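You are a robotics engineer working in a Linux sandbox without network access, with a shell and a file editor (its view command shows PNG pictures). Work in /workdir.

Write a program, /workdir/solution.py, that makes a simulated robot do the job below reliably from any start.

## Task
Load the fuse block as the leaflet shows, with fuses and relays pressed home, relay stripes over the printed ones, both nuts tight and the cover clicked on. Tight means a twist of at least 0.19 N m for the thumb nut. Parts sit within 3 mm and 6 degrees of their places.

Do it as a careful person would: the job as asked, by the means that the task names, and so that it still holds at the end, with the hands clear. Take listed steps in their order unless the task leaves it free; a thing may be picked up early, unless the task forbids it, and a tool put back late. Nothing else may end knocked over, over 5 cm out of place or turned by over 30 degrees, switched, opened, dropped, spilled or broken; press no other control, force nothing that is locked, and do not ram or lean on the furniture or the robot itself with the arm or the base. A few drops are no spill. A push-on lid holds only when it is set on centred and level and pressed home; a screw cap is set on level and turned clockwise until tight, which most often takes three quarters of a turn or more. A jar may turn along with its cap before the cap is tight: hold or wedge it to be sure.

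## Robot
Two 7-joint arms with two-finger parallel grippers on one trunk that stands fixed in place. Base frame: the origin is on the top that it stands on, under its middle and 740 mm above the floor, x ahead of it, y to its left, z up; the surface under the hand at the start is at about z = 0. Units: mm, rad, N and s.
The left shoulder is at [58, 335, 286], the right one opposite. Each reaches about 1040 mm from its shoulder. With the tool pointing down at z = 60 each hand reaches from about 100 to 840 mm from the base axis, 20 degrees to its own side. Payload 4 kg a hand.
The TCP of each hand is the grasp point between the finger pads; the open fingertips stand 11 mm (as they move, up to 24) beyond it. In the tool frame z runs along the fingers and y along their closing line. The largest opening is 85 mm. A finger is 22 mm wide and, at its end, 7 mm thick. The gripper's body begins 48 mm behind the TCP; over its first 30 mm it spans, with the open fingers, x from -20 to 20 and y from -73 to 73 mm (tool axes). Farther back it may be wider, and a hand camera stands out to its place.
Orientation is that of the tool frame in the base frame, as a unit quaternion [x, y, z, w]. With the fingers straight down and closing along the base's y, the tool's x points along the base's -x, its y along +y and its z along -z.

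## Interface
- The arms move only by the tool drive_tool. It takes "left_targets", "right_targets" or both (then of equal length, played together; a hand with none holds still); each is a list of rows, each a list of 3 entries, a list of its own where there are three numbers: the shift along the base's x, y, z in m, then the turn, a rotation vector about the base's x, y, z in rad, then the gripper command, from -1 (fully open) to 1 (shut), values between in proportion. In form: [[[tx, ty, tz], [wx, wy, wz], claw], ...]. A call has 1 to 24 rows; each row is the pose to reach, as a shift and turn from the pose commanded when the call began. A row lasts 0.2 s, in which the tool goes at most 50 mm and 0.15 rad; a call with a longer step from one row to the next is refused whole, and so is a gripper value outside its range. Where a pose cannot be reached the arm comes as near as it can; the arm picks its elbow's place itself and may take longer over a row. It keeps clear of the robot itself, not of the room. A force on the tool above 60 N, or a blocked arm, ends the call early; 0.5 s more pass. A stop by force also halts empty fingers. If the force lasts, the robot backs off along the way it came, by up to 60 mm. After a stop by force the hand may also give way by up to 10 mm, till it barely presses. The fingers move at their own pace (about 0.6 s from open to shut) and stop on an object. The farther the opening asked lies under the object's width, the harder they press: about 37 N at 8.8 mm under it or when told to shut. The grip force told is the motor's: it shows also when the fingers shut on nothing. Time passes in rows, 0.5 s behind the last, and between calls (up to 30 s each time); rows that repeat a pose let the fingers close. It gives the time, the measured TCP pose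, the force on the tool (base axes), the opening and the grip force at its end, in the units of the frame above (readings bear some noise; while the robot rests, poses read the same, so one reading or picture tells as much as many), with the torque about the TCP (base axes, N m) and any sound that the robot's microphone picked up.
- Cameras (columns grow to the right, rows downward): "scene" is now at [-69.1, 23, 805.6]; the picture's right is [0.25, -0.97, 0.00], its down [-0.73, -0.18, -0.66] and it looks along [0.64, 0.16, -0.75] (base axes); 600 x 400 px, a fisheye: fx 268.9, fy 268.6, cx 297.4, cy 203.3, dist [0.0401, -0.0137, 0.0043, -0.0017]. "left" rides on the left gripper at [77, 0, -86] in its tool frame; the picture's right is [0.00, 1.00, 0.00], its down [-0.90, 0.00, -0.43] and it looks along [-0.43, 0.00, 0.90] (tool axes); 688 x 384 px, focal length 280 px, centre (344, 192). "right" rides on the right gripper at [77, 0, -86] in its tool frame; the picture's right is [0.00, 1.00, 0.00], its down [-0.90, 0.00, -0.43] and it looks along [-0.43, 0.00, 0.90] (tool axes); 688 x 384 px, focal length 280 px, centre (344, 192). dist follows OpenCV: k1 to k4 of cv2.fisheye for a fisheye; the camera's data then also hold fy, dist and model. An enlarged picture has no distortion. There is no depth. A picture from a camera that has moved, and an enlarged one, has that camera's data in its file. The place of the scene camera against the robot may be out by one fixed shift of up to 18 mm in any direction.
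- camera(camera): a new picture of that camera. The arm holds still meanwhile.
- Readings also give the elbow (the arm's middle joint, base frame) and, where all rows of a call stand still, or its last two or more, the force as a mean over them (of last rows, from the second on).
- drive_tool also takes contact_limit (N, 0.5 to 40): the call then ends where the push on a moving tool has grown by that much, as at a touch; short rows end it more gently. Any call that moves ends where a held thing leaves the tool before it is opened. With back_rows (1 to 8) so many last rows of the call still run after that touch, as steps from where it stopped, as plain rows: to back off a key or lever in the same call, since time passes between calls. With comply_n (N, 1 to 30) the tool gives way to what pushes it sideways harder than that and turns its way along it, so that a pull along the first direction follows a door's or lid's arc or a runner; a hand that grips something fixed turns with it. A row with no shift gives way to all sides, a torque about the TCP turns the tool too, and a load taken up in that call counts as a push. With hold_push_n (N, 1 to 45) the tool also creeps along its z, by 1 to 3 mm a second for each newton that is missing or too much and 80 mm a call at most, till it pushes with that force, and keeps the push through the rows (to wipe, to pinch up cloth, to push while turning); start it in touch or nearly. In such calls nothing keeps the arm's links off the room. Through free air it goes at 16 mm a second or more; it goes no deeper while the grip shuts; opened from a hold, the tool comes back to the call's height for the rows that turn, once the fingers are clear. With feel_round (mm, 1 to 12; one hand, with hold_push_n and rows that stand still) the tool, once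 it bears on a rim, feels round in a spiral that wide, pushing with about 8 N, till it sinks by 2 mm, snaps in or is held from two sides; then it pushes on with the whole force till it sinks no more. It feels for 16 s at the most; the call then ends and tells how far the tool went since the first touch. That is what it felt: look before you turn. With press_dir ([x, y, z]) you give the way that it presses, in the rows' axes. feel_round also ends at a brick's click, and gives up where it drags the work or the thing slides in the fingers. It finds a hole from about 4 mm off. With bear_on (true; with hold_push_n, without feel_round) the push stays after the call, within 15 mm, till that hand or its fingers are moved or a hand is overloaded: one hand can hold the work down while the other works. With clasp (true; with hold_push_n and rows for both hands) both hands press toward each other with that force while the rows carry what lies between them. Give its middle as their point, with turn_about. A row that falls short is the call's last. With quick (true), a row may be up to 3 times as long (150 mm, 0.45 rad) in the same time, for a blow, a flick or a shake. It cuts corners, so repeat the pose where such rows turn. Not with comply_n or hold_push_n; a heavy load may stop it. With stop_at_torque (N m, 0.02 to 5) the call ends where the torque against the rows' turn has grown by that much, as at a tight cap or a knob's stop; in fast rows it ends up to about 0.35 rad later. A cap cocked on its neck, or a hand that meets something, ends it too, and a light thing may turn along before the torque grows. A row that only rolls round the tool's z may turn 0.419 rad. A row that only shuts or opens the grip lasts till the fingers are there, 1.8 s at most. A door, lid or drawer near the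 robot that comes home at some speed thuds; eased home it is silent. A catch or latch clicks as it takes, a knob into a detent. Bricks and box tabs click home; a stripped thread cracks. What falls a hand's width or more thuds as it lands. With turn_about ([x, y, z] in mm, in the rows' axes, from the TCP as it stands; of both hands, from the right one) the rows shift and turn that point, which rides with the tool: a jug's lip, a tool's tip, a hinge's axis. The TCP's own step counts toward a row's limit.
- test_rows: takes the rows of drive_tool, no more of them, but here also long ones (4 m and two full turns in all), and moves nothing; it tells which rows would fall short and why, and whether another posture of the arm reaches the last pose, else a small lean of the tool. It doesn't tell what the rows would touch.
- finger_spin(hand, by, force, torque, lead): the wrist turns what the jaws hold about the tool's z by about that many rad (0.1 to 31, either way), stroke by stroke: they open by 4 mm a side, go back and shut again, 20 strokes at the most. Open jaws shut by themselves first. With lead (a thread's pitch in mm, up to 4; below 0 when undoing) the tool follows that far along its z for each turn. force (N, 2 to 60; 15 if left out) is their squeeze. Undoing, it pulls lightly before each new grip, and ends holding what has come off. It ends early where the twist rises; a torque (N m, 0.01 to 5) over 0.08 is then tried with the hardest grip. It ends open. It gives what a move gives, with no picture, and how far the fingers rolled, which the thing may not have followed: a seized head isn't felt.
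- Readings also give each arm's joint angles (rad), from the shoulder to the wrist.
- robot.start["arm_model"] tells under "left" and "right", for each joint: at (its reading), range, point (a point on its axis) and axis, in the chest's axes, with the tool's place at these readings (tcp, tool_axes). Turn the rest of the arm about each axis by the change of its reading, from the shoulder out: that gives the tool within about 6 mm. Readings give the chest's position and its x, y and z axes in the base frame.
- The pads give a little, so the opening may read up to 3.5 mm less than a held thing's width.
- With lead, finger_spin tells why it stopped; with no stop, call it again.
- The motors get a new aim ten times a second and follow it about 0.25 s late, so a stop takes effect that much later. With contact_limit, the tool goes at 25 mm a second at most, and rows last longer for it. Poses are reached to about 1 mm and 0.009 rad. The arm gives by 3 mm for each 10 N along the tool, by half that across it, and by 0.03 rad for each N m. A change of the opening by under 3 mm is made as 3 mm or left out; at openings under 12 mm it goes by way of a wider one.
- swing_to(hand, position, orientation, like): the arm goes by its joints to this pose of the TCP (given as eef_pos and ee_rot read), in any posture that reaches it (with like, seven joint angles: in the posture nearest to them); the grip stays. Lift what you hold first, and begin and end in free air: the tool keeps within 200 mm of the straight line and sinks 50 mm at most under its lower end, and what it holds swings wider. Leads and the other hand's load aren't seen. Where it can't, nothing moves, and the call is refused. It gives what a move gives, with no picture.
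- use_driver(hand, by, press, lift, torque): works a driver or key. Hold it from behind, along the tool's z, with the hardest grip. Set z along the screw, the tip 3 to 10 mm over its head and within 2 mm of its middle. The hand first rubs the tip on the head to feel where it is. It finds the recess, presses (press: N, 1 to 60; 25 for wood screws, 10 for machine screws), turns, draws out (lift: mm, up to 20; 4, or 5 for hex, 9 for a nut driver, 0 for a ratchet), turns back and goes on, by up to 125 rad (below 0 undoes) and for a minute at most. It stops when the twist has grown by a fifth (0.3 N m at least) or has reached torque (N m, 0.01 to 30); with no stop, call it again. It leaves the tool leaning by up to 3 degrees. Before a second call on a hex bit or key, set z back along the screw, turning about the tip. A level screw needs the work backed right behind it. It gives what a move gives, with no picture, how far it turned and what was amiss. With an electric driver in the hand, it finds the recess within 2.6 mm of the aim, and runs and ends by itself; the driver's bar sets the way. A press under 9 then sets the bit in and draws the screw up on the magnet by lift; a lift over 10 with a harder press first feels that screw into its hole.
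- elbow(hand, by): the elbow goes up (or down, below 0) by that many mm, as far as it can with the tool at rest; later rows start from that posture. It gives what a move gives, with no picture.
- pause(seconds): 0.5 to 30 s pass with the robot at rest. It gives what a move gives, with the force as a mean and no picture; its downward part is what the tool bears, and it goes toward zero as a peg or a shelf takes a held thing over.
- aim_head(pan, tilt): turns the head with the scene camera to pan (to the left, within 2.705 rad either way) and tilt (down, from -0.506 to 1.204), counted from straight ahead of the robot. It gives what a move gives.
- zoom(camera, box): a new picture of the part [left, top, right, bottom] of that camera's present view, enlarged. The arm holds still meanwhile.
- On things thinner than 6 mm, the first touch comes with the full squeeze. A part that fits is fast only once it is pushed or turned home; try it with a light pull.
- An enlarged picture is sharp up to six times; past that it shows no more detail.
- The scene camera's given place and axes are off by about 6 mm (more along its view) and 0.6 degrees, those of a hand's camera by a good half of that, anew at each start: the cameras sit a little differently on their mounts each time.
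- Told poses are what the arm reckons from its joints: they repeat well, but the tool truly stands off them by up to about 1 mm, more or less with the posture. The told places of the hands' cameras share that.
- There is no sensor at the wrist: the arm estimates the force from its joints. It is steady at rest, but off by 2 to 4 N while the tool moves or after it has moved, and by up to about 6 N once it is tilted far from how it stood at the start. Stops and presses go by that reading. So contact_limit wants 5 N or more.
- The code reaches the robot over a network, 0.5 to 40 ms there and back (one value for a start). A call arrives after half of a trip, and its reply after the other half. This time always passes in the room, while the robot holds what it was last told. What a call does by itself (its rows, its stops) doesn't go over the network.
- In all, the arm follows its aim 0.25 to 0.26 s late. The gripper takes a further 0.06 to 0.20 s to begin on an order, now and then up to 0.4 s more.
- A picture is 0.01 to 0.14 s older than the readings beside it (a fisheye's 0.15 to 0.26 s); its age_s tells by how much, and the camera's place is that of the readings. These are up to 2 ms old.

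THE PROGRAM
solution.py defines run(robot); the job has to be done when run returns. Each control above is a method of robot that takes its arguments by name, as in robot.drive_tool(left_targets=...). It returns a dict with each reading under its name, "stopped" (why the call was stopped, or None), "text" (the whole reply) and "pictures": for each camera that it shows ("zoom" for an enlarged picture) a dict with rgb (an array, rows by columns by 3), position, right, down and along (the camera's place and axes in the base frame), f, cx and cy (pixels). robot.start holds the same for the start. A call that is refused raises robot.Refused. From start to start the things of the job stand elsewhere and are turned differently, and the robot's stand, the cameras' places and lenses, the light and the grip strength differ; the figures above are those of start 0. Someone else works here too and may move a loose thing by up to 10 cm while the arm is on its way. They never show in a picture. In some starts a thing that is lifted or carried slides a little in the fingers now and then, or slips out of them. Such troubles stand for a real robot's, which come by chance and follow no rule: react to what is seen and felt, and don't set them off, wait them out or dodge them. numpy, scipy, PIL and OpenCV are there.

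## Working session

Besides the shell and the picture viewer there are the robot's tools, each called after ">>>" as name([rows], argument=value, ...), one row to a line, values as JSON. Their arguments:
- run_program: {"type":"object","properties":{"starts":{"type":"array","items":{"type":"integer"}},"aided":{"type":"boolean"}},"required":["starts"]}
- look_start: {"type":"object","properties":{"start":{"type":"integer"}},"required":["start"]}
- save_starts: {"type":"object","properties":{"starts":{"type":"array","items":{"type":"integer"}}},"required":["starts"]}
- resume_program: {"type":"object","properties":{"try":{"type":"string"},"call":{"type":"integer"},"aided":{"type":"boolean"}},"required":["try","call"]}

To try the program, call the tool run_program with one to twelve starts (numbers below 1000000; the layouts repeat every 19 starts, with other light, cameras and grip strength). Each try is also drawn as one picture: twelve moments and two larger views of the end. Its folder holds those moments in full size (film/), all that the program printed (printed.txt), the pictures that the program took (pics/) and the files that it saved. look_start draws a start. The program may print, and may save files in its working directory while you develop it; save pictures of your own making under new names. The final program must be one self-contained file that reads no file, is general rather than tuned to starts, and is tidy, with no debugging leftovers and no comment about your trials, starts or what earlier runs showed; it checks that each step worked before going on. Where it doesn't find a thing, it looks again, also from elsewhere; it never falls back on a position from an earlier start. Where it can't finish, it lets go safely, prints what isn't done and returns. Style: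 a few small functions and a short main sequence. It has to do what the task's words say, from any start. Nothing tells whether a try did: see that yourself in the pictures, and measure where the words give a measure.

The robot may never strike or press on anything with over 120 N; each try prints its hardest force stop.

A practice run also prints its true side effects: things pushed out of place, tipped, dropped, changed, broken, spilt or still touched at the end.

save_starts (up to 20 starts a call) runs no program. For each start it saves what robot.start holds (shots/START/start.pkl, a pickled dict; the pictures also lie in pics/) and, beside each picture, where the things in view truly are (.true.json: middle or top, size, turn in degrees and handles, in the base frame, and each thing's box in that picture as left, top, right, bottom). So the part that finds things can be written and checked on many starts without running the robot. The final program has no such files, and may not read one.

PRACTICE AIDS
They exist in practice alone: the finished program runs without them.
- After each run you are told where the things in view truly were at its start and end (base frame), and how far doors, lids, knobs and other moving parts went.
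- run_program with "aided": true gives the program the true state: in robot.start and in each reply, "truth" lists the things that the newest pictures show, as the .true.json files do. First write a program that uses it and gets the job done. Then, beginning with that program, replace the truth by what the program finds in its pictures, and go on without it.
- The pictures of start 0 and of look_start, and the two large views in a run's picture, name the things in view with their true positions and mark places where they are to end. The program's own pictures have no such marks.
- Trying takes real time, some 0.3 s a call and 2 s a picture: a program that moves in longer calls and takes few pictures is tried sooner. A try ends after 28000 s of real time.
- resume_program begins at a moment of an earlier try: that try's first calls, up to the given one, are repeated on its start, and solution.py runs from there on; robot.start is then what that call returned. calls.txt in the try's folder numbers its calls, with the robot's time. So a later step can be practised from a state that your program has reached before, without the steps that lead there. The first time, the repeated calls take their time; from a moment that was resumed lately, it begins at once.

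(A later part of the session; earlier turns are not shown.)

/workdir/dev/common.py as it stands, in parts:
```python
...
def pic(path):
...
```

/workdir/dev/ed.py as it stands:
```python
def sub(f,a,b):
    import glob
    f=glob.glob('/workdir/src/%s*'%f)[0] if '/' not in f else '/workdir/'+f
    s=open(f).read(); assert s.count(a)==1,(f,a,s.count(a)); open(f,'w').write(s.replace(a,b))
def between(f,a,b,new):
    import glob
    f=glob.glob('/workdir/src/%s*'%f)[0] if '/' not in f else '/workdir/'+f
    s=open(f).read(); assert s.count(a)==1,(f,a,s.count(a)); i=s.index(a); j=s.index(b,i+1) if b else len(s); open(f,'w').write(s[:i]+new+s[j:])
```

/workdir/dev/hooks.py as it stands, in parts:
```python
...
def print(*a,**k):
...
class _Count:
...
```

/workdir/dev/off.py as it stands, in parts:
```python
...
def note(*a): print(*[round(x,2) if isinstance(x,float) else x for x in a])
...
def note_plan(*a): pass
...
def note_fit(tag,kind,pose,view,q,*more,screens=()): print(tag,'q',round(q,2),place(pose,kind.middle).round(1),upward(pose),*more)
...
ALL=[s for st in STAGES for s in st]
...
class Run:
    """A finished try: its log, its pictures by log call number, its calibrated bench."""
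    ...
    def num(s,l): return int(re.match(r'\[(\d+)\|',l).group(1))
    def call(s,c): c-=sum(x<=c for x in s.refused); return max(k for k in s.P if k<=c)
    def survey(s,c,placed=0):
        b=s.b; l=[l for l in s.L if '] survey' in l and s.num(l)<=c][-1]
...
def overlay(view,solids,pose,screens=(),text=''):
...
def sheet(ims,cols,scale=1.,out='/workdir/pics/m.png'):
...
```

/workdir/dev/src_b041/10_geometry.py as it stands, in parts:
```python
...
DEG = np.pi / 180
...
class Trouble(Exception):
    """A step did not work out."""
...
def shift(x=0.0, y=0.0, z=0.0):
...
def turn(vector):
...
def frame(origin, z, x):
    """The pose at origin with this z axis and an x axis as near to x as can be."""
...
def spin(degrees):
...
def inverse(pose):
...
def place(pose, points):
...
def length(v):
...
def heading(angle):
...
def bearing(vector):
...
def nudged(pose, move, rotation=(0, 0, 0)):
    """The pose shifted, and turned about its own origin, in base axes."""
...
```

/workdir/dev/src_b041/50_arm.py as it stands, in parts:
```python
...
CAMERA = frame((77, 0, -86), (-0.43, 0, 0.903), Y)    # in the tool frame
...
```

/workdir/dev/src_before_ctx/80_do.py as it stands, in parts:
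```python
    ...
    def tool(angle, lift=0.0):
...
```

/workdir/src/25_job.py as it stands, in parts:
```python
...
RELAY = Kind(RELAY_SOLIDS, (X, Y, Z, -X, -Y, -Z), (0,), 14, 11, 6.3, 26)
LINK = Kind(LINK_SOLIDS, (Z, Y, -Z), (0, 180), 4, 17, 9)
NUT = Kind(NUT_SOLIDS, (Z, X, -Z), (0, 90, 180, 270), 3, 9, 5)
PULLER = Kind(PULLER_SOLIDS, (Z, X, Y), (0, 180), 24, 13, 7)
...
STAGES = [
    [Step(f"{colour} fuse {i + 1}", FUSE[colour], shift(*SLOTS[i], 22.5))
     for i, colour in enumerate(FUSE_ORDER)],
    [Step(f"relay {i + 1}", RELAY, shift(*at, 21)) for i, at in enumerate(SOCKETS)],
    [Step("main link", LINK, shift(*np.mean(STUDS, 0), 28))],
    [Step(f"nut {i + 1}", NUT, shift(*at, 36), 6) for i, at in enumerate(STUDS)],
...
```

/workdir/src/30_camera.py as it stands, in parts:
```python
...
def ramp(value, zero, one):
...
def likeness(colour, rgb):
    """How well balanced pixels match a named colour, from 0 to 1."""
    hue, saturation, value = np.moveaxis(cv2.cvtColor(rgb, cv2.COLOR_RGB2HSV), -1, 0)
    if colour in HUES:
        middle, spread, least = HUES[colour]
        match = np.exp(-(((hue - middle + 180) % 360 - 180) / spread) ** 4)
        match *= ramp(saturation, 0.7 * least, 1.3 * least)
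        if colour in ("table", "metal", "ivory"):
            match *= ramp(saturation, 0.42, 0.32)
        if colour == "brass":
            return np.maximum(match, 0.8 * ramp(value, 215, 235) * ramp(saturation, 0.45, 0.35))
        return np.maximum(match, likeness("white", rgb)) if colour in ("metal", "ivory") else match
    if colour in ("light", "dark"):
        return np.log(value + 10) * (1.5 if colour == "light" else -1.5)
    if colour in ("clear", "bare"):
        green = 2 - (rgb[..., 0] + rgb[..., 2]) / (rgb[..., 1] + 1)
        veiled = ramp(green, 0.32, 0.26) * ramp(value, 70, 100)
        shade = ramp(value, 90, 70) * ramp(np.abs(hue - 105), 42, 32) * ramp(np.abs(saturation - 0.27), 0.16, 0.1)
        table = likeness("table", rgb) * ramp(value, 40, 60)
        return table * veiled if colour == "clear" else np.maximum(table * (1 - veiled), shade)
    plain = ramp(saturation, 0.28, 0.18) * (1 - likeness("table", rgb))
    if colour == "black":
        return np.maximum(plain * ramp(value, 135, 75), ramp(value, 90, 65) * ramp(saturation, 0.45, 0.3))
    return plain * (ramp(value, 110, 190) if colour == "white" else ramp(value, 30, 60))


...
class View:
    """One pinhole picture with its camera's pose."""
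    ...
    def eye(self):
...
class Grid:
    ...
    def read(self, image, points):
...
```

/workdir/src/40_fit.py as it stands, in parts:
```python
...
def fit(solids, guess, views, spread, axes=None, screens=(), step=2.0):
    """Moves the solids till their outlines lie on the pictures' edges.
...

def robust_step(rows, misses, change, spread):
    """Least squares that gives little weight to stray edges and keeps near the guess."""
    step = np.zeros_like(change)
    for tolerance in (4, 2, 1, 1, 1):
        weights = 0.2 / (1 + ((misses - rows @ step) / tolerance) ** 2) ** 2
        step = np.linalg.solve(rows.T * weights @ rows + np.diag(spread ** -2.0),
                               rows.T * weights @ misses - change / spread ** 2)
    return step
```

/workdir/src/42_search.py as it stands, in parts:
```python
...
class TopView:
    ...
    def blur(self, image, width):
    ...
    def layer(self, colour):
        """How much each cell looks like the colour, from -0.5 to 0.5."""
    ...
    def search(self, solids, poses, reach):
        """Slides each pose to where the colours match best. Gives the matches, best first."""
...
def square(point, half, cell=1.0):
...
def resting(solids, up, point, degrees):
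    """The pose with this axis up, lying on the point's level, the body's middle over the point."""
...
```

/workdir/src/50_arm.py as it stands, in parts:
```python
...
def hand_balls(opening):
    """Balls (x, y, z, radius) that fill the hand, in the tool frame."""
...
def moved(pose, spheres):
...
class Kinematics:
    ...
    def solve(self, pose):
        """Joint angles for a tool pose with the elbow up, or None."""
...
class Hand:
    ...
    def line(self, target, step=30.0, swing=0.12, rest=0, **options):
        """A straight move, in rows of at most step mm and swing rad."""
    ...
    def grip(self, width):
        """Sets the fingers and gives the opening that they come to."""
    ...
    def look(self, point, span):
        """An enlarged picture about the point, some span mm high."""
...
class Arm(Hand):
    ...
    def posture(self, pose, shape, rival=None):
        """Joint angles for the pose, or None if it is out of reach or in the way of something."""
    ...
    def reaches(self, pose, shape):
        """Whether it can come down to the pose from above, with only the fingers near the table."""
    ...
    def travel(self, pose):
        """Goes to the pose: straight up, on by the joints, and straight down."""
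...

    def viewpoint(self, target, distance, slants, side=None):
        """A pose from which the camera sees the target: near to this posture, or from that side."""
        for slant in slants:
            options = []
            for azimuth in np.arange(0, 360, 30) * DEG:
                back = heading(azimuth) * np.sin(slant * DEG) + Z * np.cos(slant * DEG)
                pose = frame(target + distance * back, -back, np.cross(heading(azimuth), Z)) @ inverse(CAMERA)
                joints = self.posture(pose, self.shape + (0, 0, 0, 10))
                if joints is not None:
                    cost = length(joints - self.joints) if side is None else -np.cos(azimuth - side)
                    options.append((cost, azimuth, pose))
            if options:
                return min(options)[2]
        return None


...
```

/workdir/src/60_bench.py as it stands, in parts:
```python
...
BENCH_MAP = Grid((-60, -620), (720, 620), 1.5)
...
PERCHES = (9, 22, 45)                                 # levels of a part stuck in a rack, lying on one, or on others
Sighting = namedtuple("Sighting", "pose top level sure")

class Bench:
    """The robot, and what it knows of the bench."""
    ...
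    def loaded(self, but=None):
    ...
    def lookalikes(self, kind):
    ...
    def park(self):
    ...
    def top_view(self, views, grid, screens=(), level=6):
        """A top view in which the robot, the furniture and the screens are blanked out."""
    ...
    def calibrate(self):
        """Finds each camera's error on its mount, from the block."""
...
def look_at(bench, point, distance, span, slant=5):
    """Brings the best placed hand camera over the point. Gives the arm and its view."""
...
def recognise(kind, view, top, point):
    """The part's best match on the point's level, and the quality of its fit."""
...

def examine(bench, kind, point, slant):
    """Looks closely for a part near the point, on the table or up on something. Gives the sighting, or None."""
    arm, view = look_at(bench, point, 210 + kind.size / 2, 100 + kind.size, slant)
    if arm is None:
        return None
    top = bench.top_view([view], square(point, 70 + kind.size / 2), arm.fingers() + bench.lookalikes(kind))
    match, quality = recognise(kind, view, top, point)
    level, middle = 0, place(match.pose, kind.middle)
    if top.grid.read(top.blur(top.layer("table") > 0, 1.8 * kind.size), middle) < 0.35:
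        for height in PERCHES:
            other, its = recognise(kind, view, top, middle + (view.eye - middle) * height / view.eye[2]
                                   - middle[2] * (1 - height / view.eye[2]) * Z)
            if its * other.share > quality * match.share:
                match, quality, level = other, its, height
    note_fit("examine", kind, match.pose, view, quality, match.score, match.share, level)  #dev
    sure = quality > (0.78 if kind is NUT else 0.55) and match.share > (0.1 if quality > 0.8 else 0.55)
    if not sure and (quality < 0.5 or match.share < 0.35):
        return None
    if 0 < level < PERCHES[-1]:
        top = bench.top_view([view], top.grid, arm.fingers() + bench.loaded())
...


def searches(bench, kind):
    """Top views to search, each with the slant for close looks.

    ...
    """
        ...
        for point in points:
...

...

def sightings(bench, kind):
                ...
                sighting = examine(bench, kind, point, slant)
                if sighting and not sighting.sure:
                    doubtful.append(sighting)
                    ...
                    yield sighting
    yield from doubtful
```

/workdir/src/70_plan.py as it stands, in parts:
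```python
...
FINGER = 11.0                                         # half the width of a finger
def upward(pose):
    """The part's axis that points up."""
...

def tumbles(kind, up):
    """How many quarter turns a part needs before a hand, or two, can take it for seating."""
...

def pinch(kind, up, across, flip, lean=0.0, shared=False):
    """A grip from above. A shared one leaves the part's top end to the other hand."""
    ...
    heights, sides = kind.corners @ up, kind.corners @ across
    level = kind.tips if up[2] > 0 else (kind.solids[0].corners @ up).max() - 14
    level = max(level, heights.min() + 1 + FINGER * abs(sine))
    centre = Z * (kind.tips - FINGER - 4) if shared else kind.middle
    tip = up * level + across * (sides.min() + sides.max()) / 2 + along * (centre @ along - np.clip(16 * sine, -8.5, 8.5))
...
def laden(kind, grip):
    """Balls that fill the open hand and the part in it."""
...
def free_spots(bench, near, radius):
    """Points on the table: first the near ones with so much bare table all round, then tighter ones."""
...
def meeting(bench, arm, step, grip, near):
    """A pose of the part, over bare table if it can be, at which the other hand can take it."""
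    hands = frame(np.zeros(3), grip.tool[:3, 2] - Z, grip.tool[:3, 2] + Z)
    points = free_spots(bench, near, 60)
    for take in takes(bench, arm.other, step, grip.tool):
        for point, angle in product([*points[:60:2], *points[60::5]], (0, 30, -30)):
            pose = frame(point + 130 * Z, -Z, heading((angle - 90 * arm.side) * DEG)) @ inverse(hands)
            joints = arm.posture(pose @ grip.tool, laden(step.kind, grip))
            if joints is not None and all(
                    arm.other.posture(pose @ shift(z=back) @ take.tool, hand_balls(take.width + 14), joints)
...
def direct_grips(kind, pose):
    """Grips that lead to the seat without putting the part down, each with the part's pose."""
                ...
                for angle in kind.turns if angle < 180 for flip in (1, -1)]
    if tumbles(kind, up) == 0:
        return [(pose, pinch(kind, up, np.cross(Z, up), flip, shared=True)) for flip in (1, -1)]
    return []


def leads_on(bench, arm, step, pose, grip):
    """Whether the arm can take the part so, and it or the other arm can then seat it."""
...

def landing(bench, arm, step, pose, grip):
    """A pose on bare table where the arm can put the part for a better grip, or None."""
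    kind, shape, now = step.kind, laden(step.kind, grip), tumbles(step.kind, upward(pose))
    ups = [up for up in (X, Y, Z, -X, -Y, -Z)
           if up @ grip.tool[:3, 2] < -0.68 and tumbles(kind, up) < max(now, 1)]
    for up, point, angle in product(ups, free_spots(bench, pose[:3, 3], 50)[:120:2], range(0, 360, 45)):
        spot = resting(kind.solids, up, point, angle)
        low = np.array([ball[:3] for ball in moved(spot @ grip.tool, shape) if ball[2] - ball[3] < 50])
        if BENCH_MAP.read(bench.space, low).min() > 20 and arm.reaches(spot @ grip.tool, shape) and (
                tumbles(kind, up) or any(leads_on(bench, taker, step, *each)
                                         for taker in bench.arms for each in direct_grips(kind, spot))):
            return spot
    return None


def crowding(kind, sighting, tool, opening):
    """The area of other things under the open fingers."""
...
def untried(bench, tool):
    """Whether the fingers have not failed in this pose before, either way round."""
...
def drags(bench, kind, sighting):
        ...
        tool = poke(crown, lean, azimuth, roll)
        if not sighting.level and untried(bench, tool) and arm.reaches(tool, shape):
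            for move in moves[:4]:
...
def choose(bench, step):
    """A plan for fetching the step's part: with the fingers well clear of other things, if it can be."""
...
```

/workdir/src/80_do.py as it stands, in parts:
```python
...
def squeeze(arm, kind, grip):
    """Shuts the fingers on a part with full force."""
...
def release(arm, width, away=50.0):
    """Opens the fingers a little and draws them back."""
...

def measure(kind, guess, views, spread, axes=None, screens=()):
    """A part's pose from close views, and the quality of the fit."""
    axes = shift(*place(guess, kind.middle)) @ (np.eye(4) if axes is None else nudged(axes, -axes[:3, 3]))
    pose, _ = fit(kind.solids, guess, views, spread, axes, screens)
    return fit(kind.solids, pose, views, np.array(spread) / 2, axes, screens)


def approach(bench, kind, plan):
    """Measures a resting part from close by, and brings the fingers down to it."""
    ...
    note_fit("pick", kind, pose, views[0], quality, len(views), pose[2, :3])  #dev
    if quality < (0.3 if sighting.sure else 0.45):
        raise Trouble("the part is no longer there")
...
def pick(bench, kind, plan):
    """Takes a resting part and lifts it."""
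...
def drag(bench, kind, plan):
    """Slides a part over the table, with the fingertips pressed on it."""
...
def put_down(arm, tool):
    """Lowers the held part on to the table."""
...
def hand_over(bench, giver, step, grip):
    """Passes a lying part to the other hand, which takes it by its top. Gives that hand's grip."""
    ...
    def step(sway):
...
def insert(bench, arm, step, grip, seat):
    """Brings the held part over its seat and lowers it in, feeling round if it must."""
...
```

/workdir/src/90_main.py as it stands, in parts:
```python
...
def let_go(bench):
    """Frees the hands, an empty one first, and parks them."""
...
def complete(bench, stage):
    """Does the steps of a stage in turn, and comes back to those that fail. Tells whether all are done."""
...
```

View /workdir/pics/m.png

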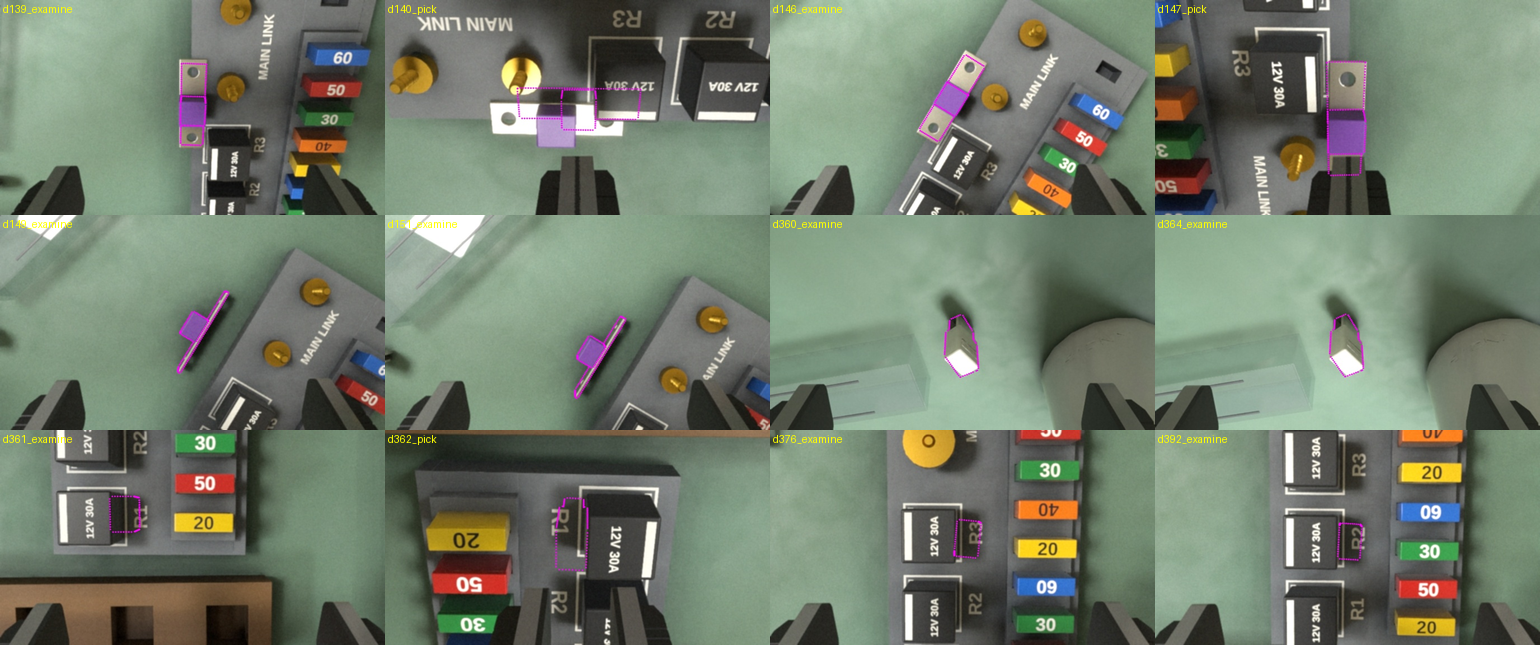

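```bash
cd /workdir; cp -r src /tmp/src_045b; PYTHONPATH=dev python3 - <<'E'
from ed import *
between('70','def tumbles(','def pinch(','')
sub('70','''    level = kind.tips if up[2] > 0 else (kind.solids[0].corners @ up).max() - 14
''','''    level = kind.tips if up[2] > 0 else (kind.solids[0].corners @ up).max() - (10 if up[2] else 14)
''')
sub('70','''    centre = Z * (kind.tips - FINGER - 4) if shared else kind.middle''','''    centre = Z * (max(kind.tips - FINGER, 0) - 4) if shared else kind.middle''')
sub('70','''    """A pose of the part, over bare table if it can be, at which the other hand can take it."""
    hands = frame(np.zeros(3), grip.tool[:3, 2] - Z, grip.tool[:3, 2] + Z)
    points = free_spots(bench, near, 60)
''','''    """A pose of the part, over bare table if it can be, at which the other hand can take it.

    The hands meet in a V, or head on and higher up if the part lay upside down.
    """
    camera, fingers = grip.tool[:3, 0], grip.tool[:3, 2]
    down, height = (-camera, 220) if fingers[2] > 0.5 else (fingers - Z, 130)
    hands, points = frame(np.zeros(3), down, fingers + Z), free_spots(bench, near, 60)
''')
sub('70','frame(point + 130 * Z, -Z,','frame(point + height * Z, -Z,')
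sub('70','''    if tumbles(kind, up) == 0:
        return [(pose, pinch(kind, up, np.cross(Z, up), flip, shared=True)) for flip in (1, -1)]
    return []
''','''    across = X if up[2] else np.cross(Z, up)
    if across[0] or kind.tips >= FINGER:
        return [(pose, pinch(kind, up, across, flip, shared=True)) for flip in (1, -1)]
    return []
''')
between('70','def landing(','def crowding(','''def landing(bench, arm, step, pose, grip):
    """A pose on bare table where the arm can put the part for a better grip, or None."""
    kind, shape = step.kind, laden(step.kind, grip)
    for point, angle in product(free_spots(bench, pose[:3, 3], 50)[:120:2], range(0, 360, 45)):
        spot = resting(kind.solids, upward(pose), point, angle)
        low = np.array([ball[:3] for ball in moved(spot @ grip.tool, shape) if ball[2] - ball[3] < 50])
        if BENCH_MAP.read(bench.space, low).min() > 20 and arm.reaches(spot @ grip.tool, shape) and any(
                leads_on(bench, taker, step, *each) for taker in bench.arms for each in direct_grips(kind, spot)):
            return spot
    return None


''')
sub('30','''            match *= ramp(saturation, 0.42, 0.32)
''','''            match *= ramp(saturation, 0.42, 0.32) * (1 if colour == "table" else ramp(value, 45, 80))
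''')
E
cat > dev/t41.py <<'E'
import sys,time; sys.path.insert(0,'/workdir/dev')
from off import *
import off
off.note=lambda *a:None
for r in ('045_start66','045_start59','045_start54'):
    R=Run(r); b=R.survey(R.surveys[14],12)
    for i,up in ((0,-Z),(9,-Z),(12,Y),(12,-Z),(13,-Z),(13,X),(0,Y),(15,Y)):
        st=ALL[i]; kind=st.kind; b.answers={}; out=[]; t=time.time()
        pose=resting(kind.solids,up,np.array([300,0,0.]),0)
        for arm in b.arms:
            for p,g in direct_grips(kind,pose):
                m=meeting(b,arm,st,g,p[:3,3])
                out.append(None if m is None else tuple(m[:3,3].round().astype(int).tolist()))
        print(r,st.name,up,out,round(time.time()-t,1))
E
python3 dev/t41.py
```

```text
045_start66 yellow fuse 1 [-0. -0. -1.] [(440, 190, 220), (440, 190, 220), None, None] 0.1
045_start66 relay 1 [-0. -0. -1.] [(440, 190, 220), (440, 190, 220), (440, 190, 220), (440, 190, 220)] 0.2
045_start66 main link [0. 1. 0.] [(200, 160, 130), (200, 160, 130), (200, 160, 130), (200, 160, 130)] 0.1
045_start66 main link [-0. -0. -1.] [(260, 220, 220), (260, 220, 220), (200, 190, 220), (200, 190, 220)] 0.2
045_start66 nut 1 [-0. -0. -1.] [(440, 190, 220), (440, 190, 220), (440, 190, 220), (440, 190, 220)] 0.3
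045_start66 nut 1 [1. 0. 0.] [] 0.0
045_start66 yellow fuse 1 [0. 1. 0.] [(200, 160, 130), (200, 160, 130), None, None] 0.0
045_start66 fuse puller [0. 1. 0.] [(200, 160, 130), (200, 160, 130), (200, 160, 130), (200, 160, 130)] 0.1
045_start59 yellow fuse 1 [-0. -0. -1.] [(440, -260, 220), (440, -260, 220), (440, -260, 220), (440, -260, 220)] 0.2
045_start59 relay 1 [-0. -0. -1.] [(440, -260, 220), (440, -260, 220), (440, -260, 220), (440, -260, 220)] 0.2
045_start59 main link [0. 1. 0.] [(440, -260, 130), (440, -260, 130), (440, -260, 130), (440, -260, 130)] 0.2
045_start59 main link [-0. -0. -1.] [(440, -260, 220), (440, -260, 220), (440, -260, 220), (440, -260, 220)] 0.2
045_start59 nut 1 [-0. -0. -1.] [(440, -260, 220), (440, -260, 220), (440, -260, 220), (440, -260, 220)] 0.2
045_start59 nut 1 [1. 0. 0.] [] 0.0
045_start59 yellow fuse 1 [0. 1. 0.] [(440, -260, 130), (440, -260, 130), (440, -260, 130), (440, -260, 130)] 0.2
045_start59 fuse puller [0. 1. 0.] [(410, -290, 130), (410, -290, 130), (170, 160, 130), (170, 160, 130)] 0.2
045_start54 yellow fuse 1 [-0. -0. -1.] [(290, -290, 220), (290, -290, 220), (290, -290, 220), (290, -290, 220)] 0.3
045_start54 relay 1 [-0. -0. -1.] [(290, -290, 220), (290, -290, 220), (290, -290, 220), (290, -290, 220)] 0.2
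045_start54 main link [0. 1. 0.] [(260, -260, 130), (260, -260, 130), (260, -260, 130), (260, -260, 130)] 0.2
045_start54 main link [-0. -0. -1.] [(290, -290, 220), (290, -290, 220), (290, -290, 220), (290, -290, 220)] 0.3
045_start54 nut 1 [-0. -0. -1.] [(290, -290, 220), (290, -290, 220), (290, -290, 220), (290, -290, 220)] 0.3
045_start54 nut 1 [1. 0. 0.] [] 0.0
045_start54 yellow fuse 1 [0. 1. 0.] [(290, -290, 130), (290, -290, 130), (290, -290, 130), (290, -290, 130)] 0.2
045_start54 fuse puller [0. 1. 0.] [(260, -260, 130), (260, -260, 130), (170, 160, 130), (170, 160, 130)] 0.2
```

```bash
cd /workdir; PYTHONPATH=dev python3 - <<'E'
from ed import *
# measure() moves next to fit()
between('80','def measure(','def approach(','')
sub('40','def robust_step(','''def measure(kind, guess, views, spread, axes=None, screens=()):
    """A part's pose from close views, and the quality of the fit."""
    axes = shift(*place(guess, kind.middle)) @ (np.eye(4) if axes is None else nudged(axes, -axes[:3, 3]))
    pose, _ = fit(kind.solids, guess, views, spread, axes, screens)
    return fit(kind.solids, pose, views, np.array(spread) / 2, axes, screens)


def robust_step(''')
sub('50','''    def viewpoint(self,''','''    def step_aside(self):
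        """Shifts the camera for a second view, away from its own side if it can."""
        for angle in (180, 135, 225, 90, 270, 45, 315, 0):
            pose = nudged(self.aim, 70 * heading(bearing(self.aim[:, 0]) + angle * DEG) + 10 * Z)
            joints = self.posture(pose, self.shape + (0, 0, 0, 10))
            if joints is not None and np.abs(joints - self.joints).max() < 0.6:
                return self.line(pose)

    def viewpoint(self,''')
between('60','def examine(','def searches(','''def locate(kind, guesses, views, top):
    """The best match in two views, and the quality of its fit: the part may lie on something, or lean."""
    def best(poses):
        fits = [measure(kind, pose, views, (3, 3, 5, 6, 6, 200 / kind.size)) for pose in poses]
        return max(((top.search(kind.solids, [pose], 0)[0], quality) for pose, quality in fits),
                   key=lambda each: each[0].score * each[1])

    pose = best(guesses)[0].pose
    middle = shift(*place(pose, kind.middle))
    return best([pose] + [middle @ turn(heading(angle * DEG) * lean * DEG) @ inverse(middle) @ pose
                          for angle in range(0, 360, 45) for lean in (15, 30)])


def examine(bench, kind, point, slant):
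    """Looks closely for a part near the point, from two sides if it is not plain to see. Gives the sighting, or None."""
    arm, view = look_at(bench, point, 210 + kind.size / 2, 100 + kind.size, slant)
    if arm is None:
        return None
    screens = arm.fingers()
    top = bench.top_view([view], square(point, 70 + kind.size / 2), screens + bench.lookalikes(kind))
    match, quality = recognise(kind, view, top, point)
    middle, good = place(match.pose, kind.middle), 0.78 if kind is NUT else 0.55
    note_fit("examine", kind, match.pose, view, quality, match.score, match.share)  #dev
    if top.grid.read(top.blur(top.layer("table") > 0, 1.8 * kind.size), middle) > 0.35 and (
            quality > max(good, 0.7) and match.share > (0.1 if quality > 0.8 else 0.55)):
        return Sighting(match.pose, top, False, True)
    ray = (view.eye - middle) / view.eye[2]
    matches = [match] + [recognise(kind, view, top, middle * (1, 1, 0) + level * (ray + middle[2] / view.eye[2] * Z))[0]
                         for level in PERCHES]
    guesses = [each.pose for each in matches if each.share > 0.25]
    if not guesses:
        return None
    arm.step_aside()
    match, quality = locate(kind, guesses, [view, arm.look(middle, 100 + kind.size)], top)
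    level = place(match.pose, kind.corners)[:, 2].min()
    note_fit("located", kind, match.pose, view, quality, match.score, match.share, level, match.pose[2, :3])  #dev
    if quality < 0.45 or match.share < 0.3 or level < -8:
        return None
    if 6 < level < 35:
        top = bench.top_view([view], top.grid, screens + bench.loaded())
    return Sighting(match.pose, top, level if level > 6 else 0, quality > good and match.share > 0.35)


''')
sub('60','return Sighting(match.pose, top, False, True)','return Sighting(match.pose, top, 0, True)')
E
cat > dev/t42.py <<'E'
import sys,time; sys.path.insert(0,'/workdir/dev')
from off import *
import off
off.note=lambda *a:None
def which(R,c):
    """the arm whose posture explains the picture"""
    tool=View(pic(R.P[R.call(c)])).told@inverse(CAMERA); b=R.b
    l=[l for l in R.L if '] examine' in l and R.num(l)==c]
    pt=np.array(re.search(r'at \[([^\]]*)\]',l[0]).group(1).split(),float)*(1,1,0) if l else tool[:3,3]*(1,1,0)
    arms=sorted(b.arms,key=lambda a:abs(length(pt-a.kinematics.foot)-380))
    return next((a for a in arms if a.posture(tool,hand_balls(85)) is not None),arms[0]),pt
def pair(R,c1,c2,kind,placed,ims):
    b=R.survey(c1,placed); a2,_=which(R,c2); v2=R.view(c2,a2); a1,pt=which(R,c1); v1=R.view(c1,a1)
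    off.look_at=lambda *a:(a1,v1); a1.step_aside=lambda:None; a1.look=lambda *a:v2
    t=time.time(); s=examine(b,kind,pt,5); print('  ->',c1,c2,a1.name,a2.name,'baseline',length(v1.eye-v2.eye).round(),s and (round(s.level,1),s.sure),round(time.time()-t,1),'s')
    if s: ims+=[overlay(v,kind.solids,s.pose) for v in (v1,v2)]
    return s
if __name__=='__main__':
    ims=[]
    R=Run('045_start59'); pair(R,793,852,RELAY,11,ims); pair(R,852,820,RELAY,11,ims)
    R=Run('045_start66')
    for c1,c2 in ((1105,1120),(1123,1138),(1157,1205)): pair(R,c1,c2,LINK,12,ims)
    for c1,c2 in ((3435,3473),(3442,3624),(3517,3591),(3597,3709)): pair(R,c1,c2,PULLER,list(range(12))+[13],ims)
    sheet(ims,4,0.56)
E
python3 dev/t42.py
```

```text
examine q 0.42 [ 120.1 -266.1   13.9] [-1. -0. -0.] 656.4249267578125 0.7649749
located q 0.66 [ 121.1 -263.4   16.6] [-1. -0. -0.] 642.0092163085938 0.6848829 -0.9508000687286149 [-0.96  0.04 -0.29]
  -> 793 852 left left baseline 81.0 (0, np.True_) 3.5 s
examine q 0.52 [ 119.6 -264.5   13.9] [1. 0. 0.] 552.3837890625 0.5212643
located q 0.75 [ 120.5 -263.5   15.7] [1. 0. 0.] 568.291259765625 0.5211052 -1.5272189466618364 [ 0.96 -0.03 -0.27]
  -> 852 820 left left baseline 81.0 (0, np.True_) 3.5 s
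examine q 0.51 [ 319.  -192.8    8.5] [0. 0. 1.] 447.5460205078125 0.6096527
located q 0.91 [ 318.9 -183.2   26.9] [0. 0. 1.] 548.5394287109375 0.65039057 17.65101005650081 [-0.01 -0.03  1.  ]
  -> 1105 1120 right right baseline 78.0 (np.float64(17.7), np.True_) 2.0 s
examine q 0.55 [ 328.9 -190.4    8.5] [0. 0. 1.] 552.1719970703125 0.6532261
located q 0.79 [ 320.  -183.1   28. ] [0. 0. 1.] 603.346923828125 0.6077225 17.985833191003795 [-0.01 -0.14  0.99]
  -> 1123 1138 right right baseline 107.0 (np.float64(18.0), np.True_) 2.3 s
examine q 0.71 [ 285.7 -180.7    9. ] [0. 1. 0.] 166.82278442382812 0.41415787
located q 0.81 [ 285.9 -180.7   15.4] [0. 1. 0.] 190.76837158203125 0.49345154 0.8574874788923399 [ 0.19  0.97 -0.13]
  -> 1157 1205 right right baseline 20.0 (0, np.True_) 2.0 s
examine q 0.55 [ 145.8 -261.    29. ] [0. 0. 1.] 216.75054931640625 0.4192467
located q 0.86 [ 143.8 -259.6   27.4] [0. 0. 1.] 206.12124633789062 0.384053 -1.6922525755356808 [-0.01 -0.01  1.  ]
  -> 3435 3473 left left baseline 1.0 (0, np.True_) 1.2 s
examine q 0.3 [ 387.  -315.1    9. ] [0. 1. 0.] 117.40139770507812 0.34806228
located q 0.57 [ 398.9 -313.7   19.8] [0. 1. 0.] 146.62562561035156 0.40276235 8.871803047781004 [ 0.06  0.96 -0.26]
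  -> 3442 3624 right right baseline 20.0 (np.float64(8.9), np.True_) 1.0 s
examine q 0.31 [ 366.4 -240.     6. ] [1. 0. 0.] 70.03727722167969 0.16141342
located q 0.71 [ 366.3 -255.5   32.3] [0. 0. 1.] 96.46946716308594 0.36417314 3.294918791635927 [ 0.   -0.01  1.  ]
  -> 3517 3591 right right baseline 2.0 (0, np.True_) 1.2 s
examine q 0.59 [ 365.6 -259.2   29. ] [0. 0. 1.] -20.50343132019043 -0.093622975
  -> 3597 3709 right right baseline 41.0 None 0.3 s
```

View /workdir/pics/m.png

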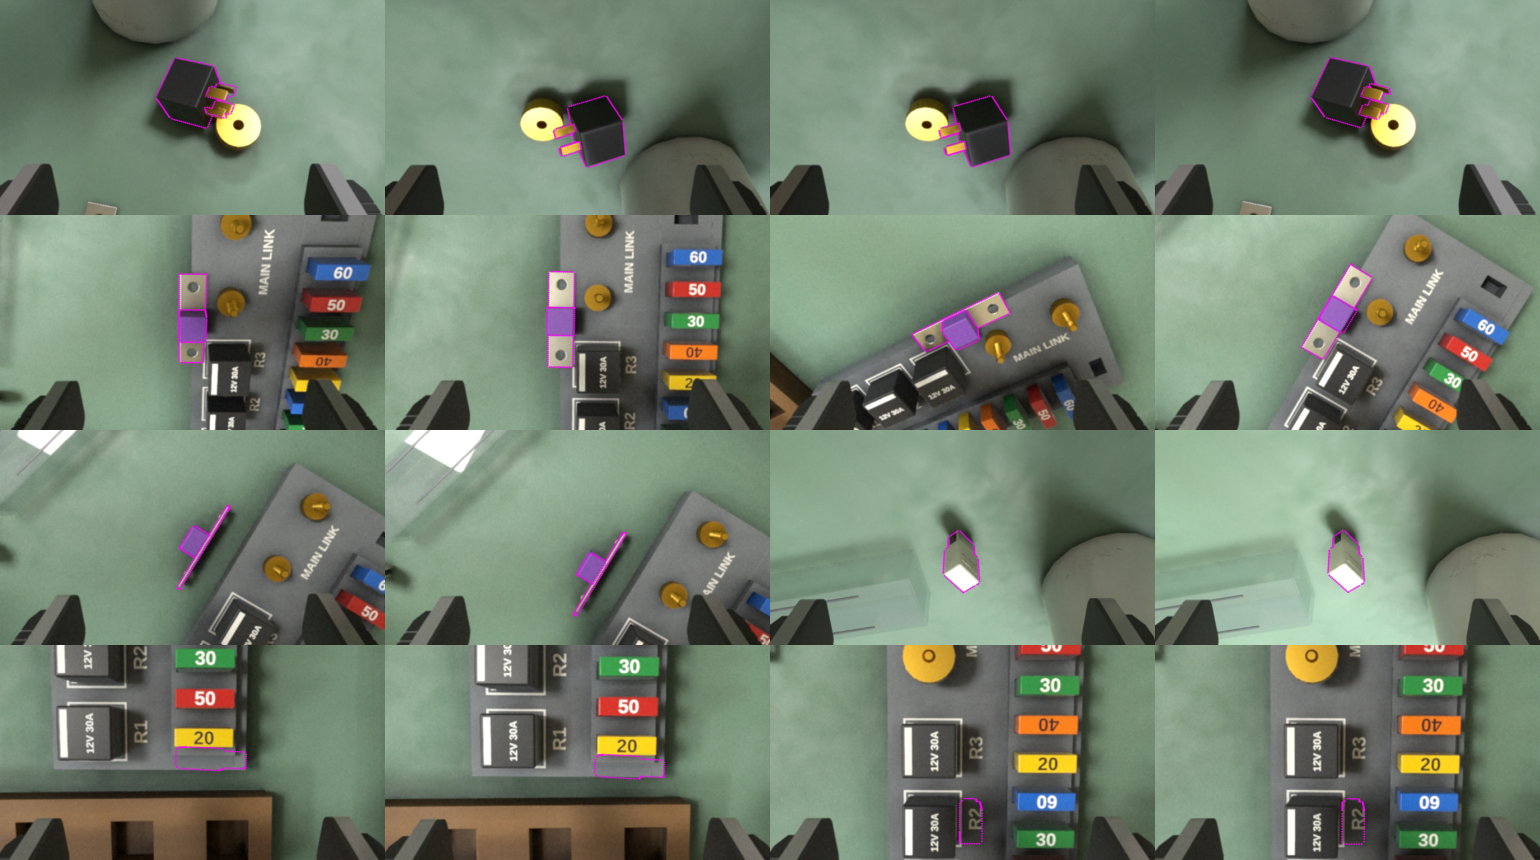

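```bash
cd /workdir; PYTHONPATH=dev python3 - <<'E'
from ed import *
between('60','def locate(','def searches(','''def locate(kind, guesses, views, top):
    """The best match in two views, and the quality of its fit. The part may lean, but more likely does not."""
    def best(poses):
        fits = [measure(kind, pose, views, (3, 3, 5, 6, 6, 200 / kind.size)) for pose in poses]
        return max(((top.search(kind.solids, [pose], 0)[0], quality) for pose, quality in fits),
                   key=lambda each: each[0].score * each[1] * np.abs(each[0].pose[2, :3]).max() ** 4)

    pose = best(guesses)[0].pose
    middle = shift(*place(pose, kind.middle))
    return best([pose] + [middle @ turn(heading(angle * DEG) * lean * DEG) @ inverse(middle) @ pose
                          for angle in range(0, 360, 45) for lean in (15, 30)])


def examine(bench, kind, point, slant):
    """Looks for a part near the point, from two sides unless it lies flat in the open. Gives a sighting or None."""
    arm, view = look_at(bench, point, 210 + kind.size / 2, 100 + kind.size, slant)
    if arm is None:
        return None
    screens = arm.fingers()
    top = bench.top_view([view], square(point, 70 + kind.size / 2), screens + bench.lookalikes(kind))
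    match, quality = recognise(kind, view, top, point)
    middle, good = place(match.pose, kind.middle), 0.78 if kind is NUT else 0.7
    in_open = top.grid.read(top.blur(top.layer("table") > 0, 1.8 * kind.size), middle) > 0.35
    note_fit("examine", kind, match.pose, view, quality, match.score, match.share, in_open)  #dev
    if in_open and quality > good and match.share > (0.1 if quality > 0.8 else 0.55):
        return Sighting(match.pose, top, 0, 1)
    perches = [middle + (view.eye - middle) * level / view.eye[2] for level in PERCHES]
    matches = [match] + [recognise(kind, view, top, np.append(perch[:2], level))[0]
                         for perch, level in zip(perches, PERCHES)]
    guesses = [each.pose for each in matches if each.share > 0.25]
    if not guesses:
        return None
    arm.step_aside()
    match, quality = locate(kind, guesses, [view, arm.look(middle, 100 + kind.size)], top)
    level = place(match.pose, kind.corners)[:, 2].min()
    trust = min((quality + 0.15 * in_open * (kind is not NUT)) / good, (match.share + 0.2 * in_open) / 0.5)
    note_fit("located", kind, match.pose, view, quality, match.score, match.share, level, trust, match.pose[2, :3])  #dev
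    if 6 < level < 35:
        top = bench.top_view([view], top.grid, screens + bench.loaded())
    return Sighting(match.pose, top, level if level > 6 else 0, trust) if trust > 0.75 and level > -8 else None


''')
sub('60','Sighting = namedtuple("Sighting", "pose top level sure")','Sighting = namedtuple("Sighting", "pose top level trust")    # a trust under 1 leaves a doubt')
sub('60','if sighting and not sighting.sure:','if sighting and sighting.trust < 1:')
sub('60','    yield from doubtful\n','    yield from sorted(doubtful, key=lambda sighting: -sighting.trust)\n')
sub('80','(0.3 if sighting.sure else 0.45)','(0.45 if sighting.trust < 1 else 0.3)')
sub('70','if not sighting.level and untried(bench, tool)','if not 0 < sighting.level < 15 and untried(bench, tool)')
E
sed -i 's/s.sure/round(s.trust,2)/' dev/t42.py; python3 dev/t42.py | grep -e '->'; cat dev/mk.sh; ls dev/*.py | wc -l; cat dev/hooks.py 2>/dev/null | head -70
```

```text
  -> 793 852 left left baseline 81.0 (0, np.float64(1.15)) 3.7 s
  -> 852 820 left left baseline 81.0 (0, np.float64(1.28)) 3.8 s
  -> 1105 1120 right right baseline 78.0 (np.float64(17.7), np.float64(1.52)) 2.3 s
  -> 1123 1138 right right baseline 107.0 (np.float64(18.6), np.float64(1.34)) 2.6 s
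  -> 1157 1205 right right baseline 20.0 (0, np.float64(1.34)) 2.3 s
  -> 3435 3473 left left baseline 1.0 (0, np.float64(1.17)) 1.3 s
  -> 3442 3624 right right baseline 20.0 (np.float64(10.1), np.float64(0.75)) 1.1 s
  -> 3517 3591 right right baseline 2.0 None 1.3 s
  -> 3597 3709 right right baseline 41.0 None 0.3 s
#!/bin/bash
# mk.sh final | mk.sh - | mk.sh extra1.py,extra2.py
cd /workdir; python3 - "$@" <<'P'
import sys; sys.path.insert(0,'dev')
from common import source
a=sys.argv[1]
if a=='final': s=source()
else: s=source(dev=True)+open('dev/hooks.py').read()+''.join(open('dev/'+f).read() for f in a.split(',') if f!='-')
open('solution.py','w').write(s.rstrip()+'\n'); compile(s,'solution.py','exec'); print(len(s.splitlines()),'lines')
P
87

# ---- development hooks
import time as _time
np.set_printoptions(precision=2, suppress=True, linewidth=250)
_S={'n':0,'calls':0,'truth':None,'t':0,'k':0}
_LOG=open('log.txt','w')
def note(*a):
    print('[%d|%.0f]'%(_S['calls'],_S['t']),*[round(x,2) if isinstance(x,float) else x for x in a],file=_LOG,flush=True)
_print=print
def print(*a,**k):
    _print(*a,**k)
    if 'file' not in k: note('PRINT',*a)
def note_call(arm,control,reply):
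    _S['t']=reply.get('time_s',_S['t'])
    if 'truth' in reply: _S['truth']=reply['truth']
    extra=[l for l in reply['text'].splitlines() if not l.split(':')[0].startswith(('left_','right_','chest','head','time_s','truth','left joints','right joints','stops so far'))]
    if control!='zoom' and (reply['stopped'] or any(extra)): note('  call',arm.name,control,' | '.join(extra).replace('the force on the tool changed by as much as was asked; the commanded pose now lies on the row\'s line, as far along as the tool got','CONTACT')[:260])
def _save(tag,im):
    _S['n']+=1; name='d%03d_%s.jpg'%(_S['n'],tag.replace(' ','')); cv2.imwrite(name,np.clip(im,0,255).astype(np.uint8)[:,:,::-1]); return name[:4]
def _overlay(view,solids,pose,screens=()):
    im=np.clip(view.rgb,0,255).astype(np.uint8)
    try: p,n,o=edge_points(solids,pose,view,screens,1.5)
    except ValueError: return im
    for a in view.project(p): cv2.circle(im,tuple((a*16).astype(int).tolist()),14,(255,0,255),-1,cv2.LINE_AA,4)
    return im
def _short(x):
    return np.append(x[:3,3],np.degrees(rotation_between(np.eye(4),x))).round(1) if getattr(x,'shape',0)==(4,4) else x
def note_fit(tag,kind,pose,view,q,*more,screens=()):
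    note(tag,_save(tag,_overlay(view,kind.solids,pose,screens)),'q',float(q),'at',place(pose,kind.middle).round(1),'up',upward(pose),*[_short(m) for m in more])
def note_block(bench,pose,view,q,screens,solids):
    note('block',_save('block',_overlay(view,solids,pose,screens)),'q',float(q),_short(inverse(bench.block)@pose))
def note_survey(bench,views):
    t=bench.top; im=t.rgb*(.35+.65*t.seen[...,None]); note('survey',_save('survey',np.rot90(im)[:,::-1]),_short(bench.block),'cpu',_time.process_time())
def note_plan(step,plan):
    note('PLAN',step.name,plan.arm.name,'w',plan.grip.width,'m',plan.margin,'z',(plan.pose@plan.grip.tool)[:3,2],'landing',None if plan.landing is None else (plan.landing[:3,3].round(),upward(plan.landing)))
class _Count:
    def __init__(s,r): s._r=r
    def __getattr__(s,k):
        f=getattr(s._r,k)
        if k in('start','Refused'): return f
        def g(**a):
            _S['calls']+=1; return f(**a)
        return g
_run=run
def run(robot): _run(_Count(robot))
```

```bash
cd /workdir; cat > dev/_odd.py <<'E'

def fetch(bench, step):
    for _ in range(6):
        try:
            bench.survey(); plan = choose(bench, step); note_plan(step, plan); arm, grip = plan.arm, plan.grip
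            if not grip.width: drag(bench, step.kind, plan); continue
            pick(bench, step.kind, plan)
            if plan.landing is not None: put_down(arm, plan.landing @ grip.tool); continue
            if upward(plan.pose)[2] < 1: arm, grip = arm.other, hand_over(bench, arm, step, grip)
            return arm, grip
        except Trouble as t:
            print('fetch', step.name, t); let_go(bench)
    raise Trouble('no fetch')
def unseat(bench, step, up):
    kind = step.kind; arm, grip = fetch(bench, step); o = arm.other; o.park()
    for p, g in direct_grips(kind, resting(kind.solids, up, np.zeros(3), 0)):
        pose = meeting(bench, o, step, g, arm.pose[:3, 3])
        if pose is None: continue
        tools = [pose @ spin(a) @ grip.tool for a in (0, 180)]
        j = o.kinematics.solve(pose @ g.tool)
        tools = [t for t in tools if arm.posture(t, arm.shape, j) is not None]
        if tools: break
    arm.travel(tools[0]); o.width = min(85, g.width + 16)
    o.travel(pose @ g.tool @ shift(z=-45)); o.line(pose @ g.tool, step=5, contact_limit=8)
    squeeze(o, kind, g); release(arm, grip.width); arm.park()
    for point, angle in product(free_spots(bench, o.pose[:3, 3], 80), range(0, 360, 45)):
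        spot = resting(kind.solids, up, point, angle)
        if o.reaches(spot @ g.tool, o.shape): break
    put_down(o, spot @ g.tool); note('PRINT laid', step.name, up, point)
def run(robot):
    b = Bench(_Count(robot)); b.calibrate(); ALL = [s for st in STAGES for s in st]
    globals()['tighten'] = lambda *a: None
    for i, ups in ((12, (Y, -Z)), (13, (-Z,)), (9, (-Z,)), (1, (-Z,))):
        try:
            for up in ups: unseat(b, ALL[i], up)
        except Trouble as t:
            print('unseat', t); let_go(b)
        complete(b, [ALL[i]])
    complete(b, [ALL[10], ALL[11]])
    let_go(b); print('seated', [s.name for s in b.seated])
E
dev/mk.sh _odd.py
```

```text
1851 lines
```

>>> run_program(starts=[59,54])

```text
start 59: the program crashed; ended at 731 s after 403 calls; force stops 0; side effects: link nut is still touched; picture: runs/046_start59/film.png
truly, at the start (base frame, mm): fuse block middle [330.0, 20.0, 23.0], turned -90.0 degrees; main fuse link middle [237.0, -264.0, 8.0], turned -160.0 degrees; fuse puller middle [324.0, -331.0, 19.0], turned 20.0 degrees; yellow fuse middle [169.0, 50.0, 5.0], turned -1.0 degrees; red fuse middle [498.0, 287.0, 5.0], turned -118.0 degrees; green fuse middle [392.0, 364.0, 5.0], turned -81.0 degrees; blue fuse middle [167.0, 296.0, 5.0], turned -172.0 degrees; yellow fuse middle [416.0, 66.0, 5.0], turned -1.0 degrees; orange fuse middle [232.0, 54.0, 5.0], turned -83.0 degrees; green fuse middle [94.0, 65.0, 5.0], turned 109.0 degrees; red fuse middle [216.0, -43.0, 5.0], turned 39.0 degrees; blue fuse middle [126.0, 229.0, 5.0], turned 36.0 degrees; relay middle [145.0, -48.0, 14.0], turned -42.0 degrees; relay middle [193.0, -200.0, 14.0], turned -87.0 degrees; relay middle [123.0, -258.0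, 19.0], turned -82.0 degrees; thumb nut middle [126.0, -230.0, 7.0], turned 1.0 degrees
truly, at the end (base frame, mm): fuse block middle [330.0, 20.0, 23.0], turned -90.0 degrees; main fuse link middle [360.0, -48.0, 36.0], turned 89.0 degrees; fuse puller middle [324.0, -331.0, 19.0], turned 20.0 degrees; yellow fuse middle [169.0, 50.0, 5.0], turned -1.0 degrees; red fuse middle [498.0, 287.0, 5.0], turned -118.0 degrees; green fuse middle [392.0, 364.0, 5.0], turned -81.0 degrees; blue fuse middle [167.0, 296.0, 5.0], turned -172.0 degrees; yellow fuse middle [416.0, 66.0, 5.0], turned -1.0 degrees; orange fuse middle [232.0, 54.0, 5.0], turned -83.0 degrees; green fuse middle [94.0, 65.0, 5.0], turned 109.0 degrees; red fuse middle [216.0, -43.0, 5.0], turned 39.0 degrees; blue fuse middle [126.0, 229.0, 5.0], turned 36.0 degrees; relay middle [145.0, -48.0, 14.0], turned -42.0 degrees; relay middle [193.0, -200.0, 14.0], turned -87.0 degrees; relay middle [123.0, -258.0, 19.0], turned -82.0 degrees; thumb nut middle [126.0, -230.0, 7.0], turned 1.0 degrees
main link: the fingers missed the part
Traceback (most recent call last):
  File "solution.py", line 1846, in run
    for up in ups: unseat(b, ALL[i], up)
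                   ~~~~~~^^^^^^^^^^^^^^^
  File "solution.py", line 1834, in unseat
    arm.travel(tools[0]); o.width = min(85, g.width + 16)
               ~~~~~^^^
IndexError: list index out of range

start 54: the program ran to its end; ended at 1204 s after 686 calls; force stops 0; side effects: none; picture: runs/046_start54/film.png
truly, at the start (base frame, mm): fuse block middle [345.0, 6.0, 23.0], turned -92.0 degrees; main fuse link middle [395.0, -290.0, 8.0], turned -137.0 degrees; fuse puller middle [148.0, -186.0, 19.0], turned -16.0 degrees; yellow fuse middle [486.0, 166.0, 5.0], turned 105.0 degrees; red fuse middle [136.0, 176.0, 5.0], turned 175.0 degrees; green fuse middle [427.0, 377.0, 5.0], turned 105.0 degrees; blue fuse middle [475.0, 262.0, 5.0], turned 26.0 degrees; yellow fuse middle [197.0, 149.0, 5.0], turned 76.0 degrees; orange fuse middle [254.0, 328.0, 5.0], turned 161.0 degrees; green fuse middle [155.0, 323.0, 5.0], turned 35.0 degrees; red fuse middle [168.0, -29.0, 5.0], turned 139.0 degrees; blue fuse middle [328.0, 350.0, 5.0], turned 88.0 degrees; relay middle [129.0, -86.0, 14.0], turned -178.0 degrees; relay middle [179.0, 84.0, 14.0], turned -102.0 degrees; relay middle [484.0, -167.0, 14.0], turned 127.0 degrees; thumb nut middle [168.0, -92.0, 7.0], turned 29.0 degrees
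truly, at the end (base frame, mm): fuse block middle [343.0, 5.0, 23.0], turned -92.0 degrees; main fuse link middle [371.0, -64.0, 36.0], turned 88.0 degrees; fuse puller middle [148.0, -186.0, 19.0], turned -16.0 degrees; yellow fuse middle [486.0, 166.0, 5.0], turned 105.0 degrees; red fuse middle [500.0, -260.0, 17.0], turned 180.0 degrees; green fuse middle [427.0, 377.0, 5.0], turned 105.0 degrees; blue fuse middle [475.0, 262.0, 5.0], turned 26.0 degrees; yellow fuse middle [197.0, 149.0, 5.0], turned 76.0 degrees; orange fuse middle [254.0, 328.0, 5.0], turned 161.0 degrees; green fuse middle [155.0, 323.0, 5.0], turned 35.0 degrees; blue fuse middle [328.0, 350.0, 5.0], turned 88.0 degrees; relay middle [373.0, 10.0, 28.0], turned -92.0 degrees; relay middle [375.0, 51.0, 28.0], turned -93.0 degrees; relay middle [376.0, 94.0, 28.0], turned -92.0 degrees; thumb nut middle [168.0, -92.0, 7.0], turned 29.0 degrees; thumb nut middle [371.0, -38.0, 43.0], turned -140.0 degrees
seated ['main link', 'nut 1', 'relay 1', 'red fuse 2', 'relay 2', 'relay 3']
```

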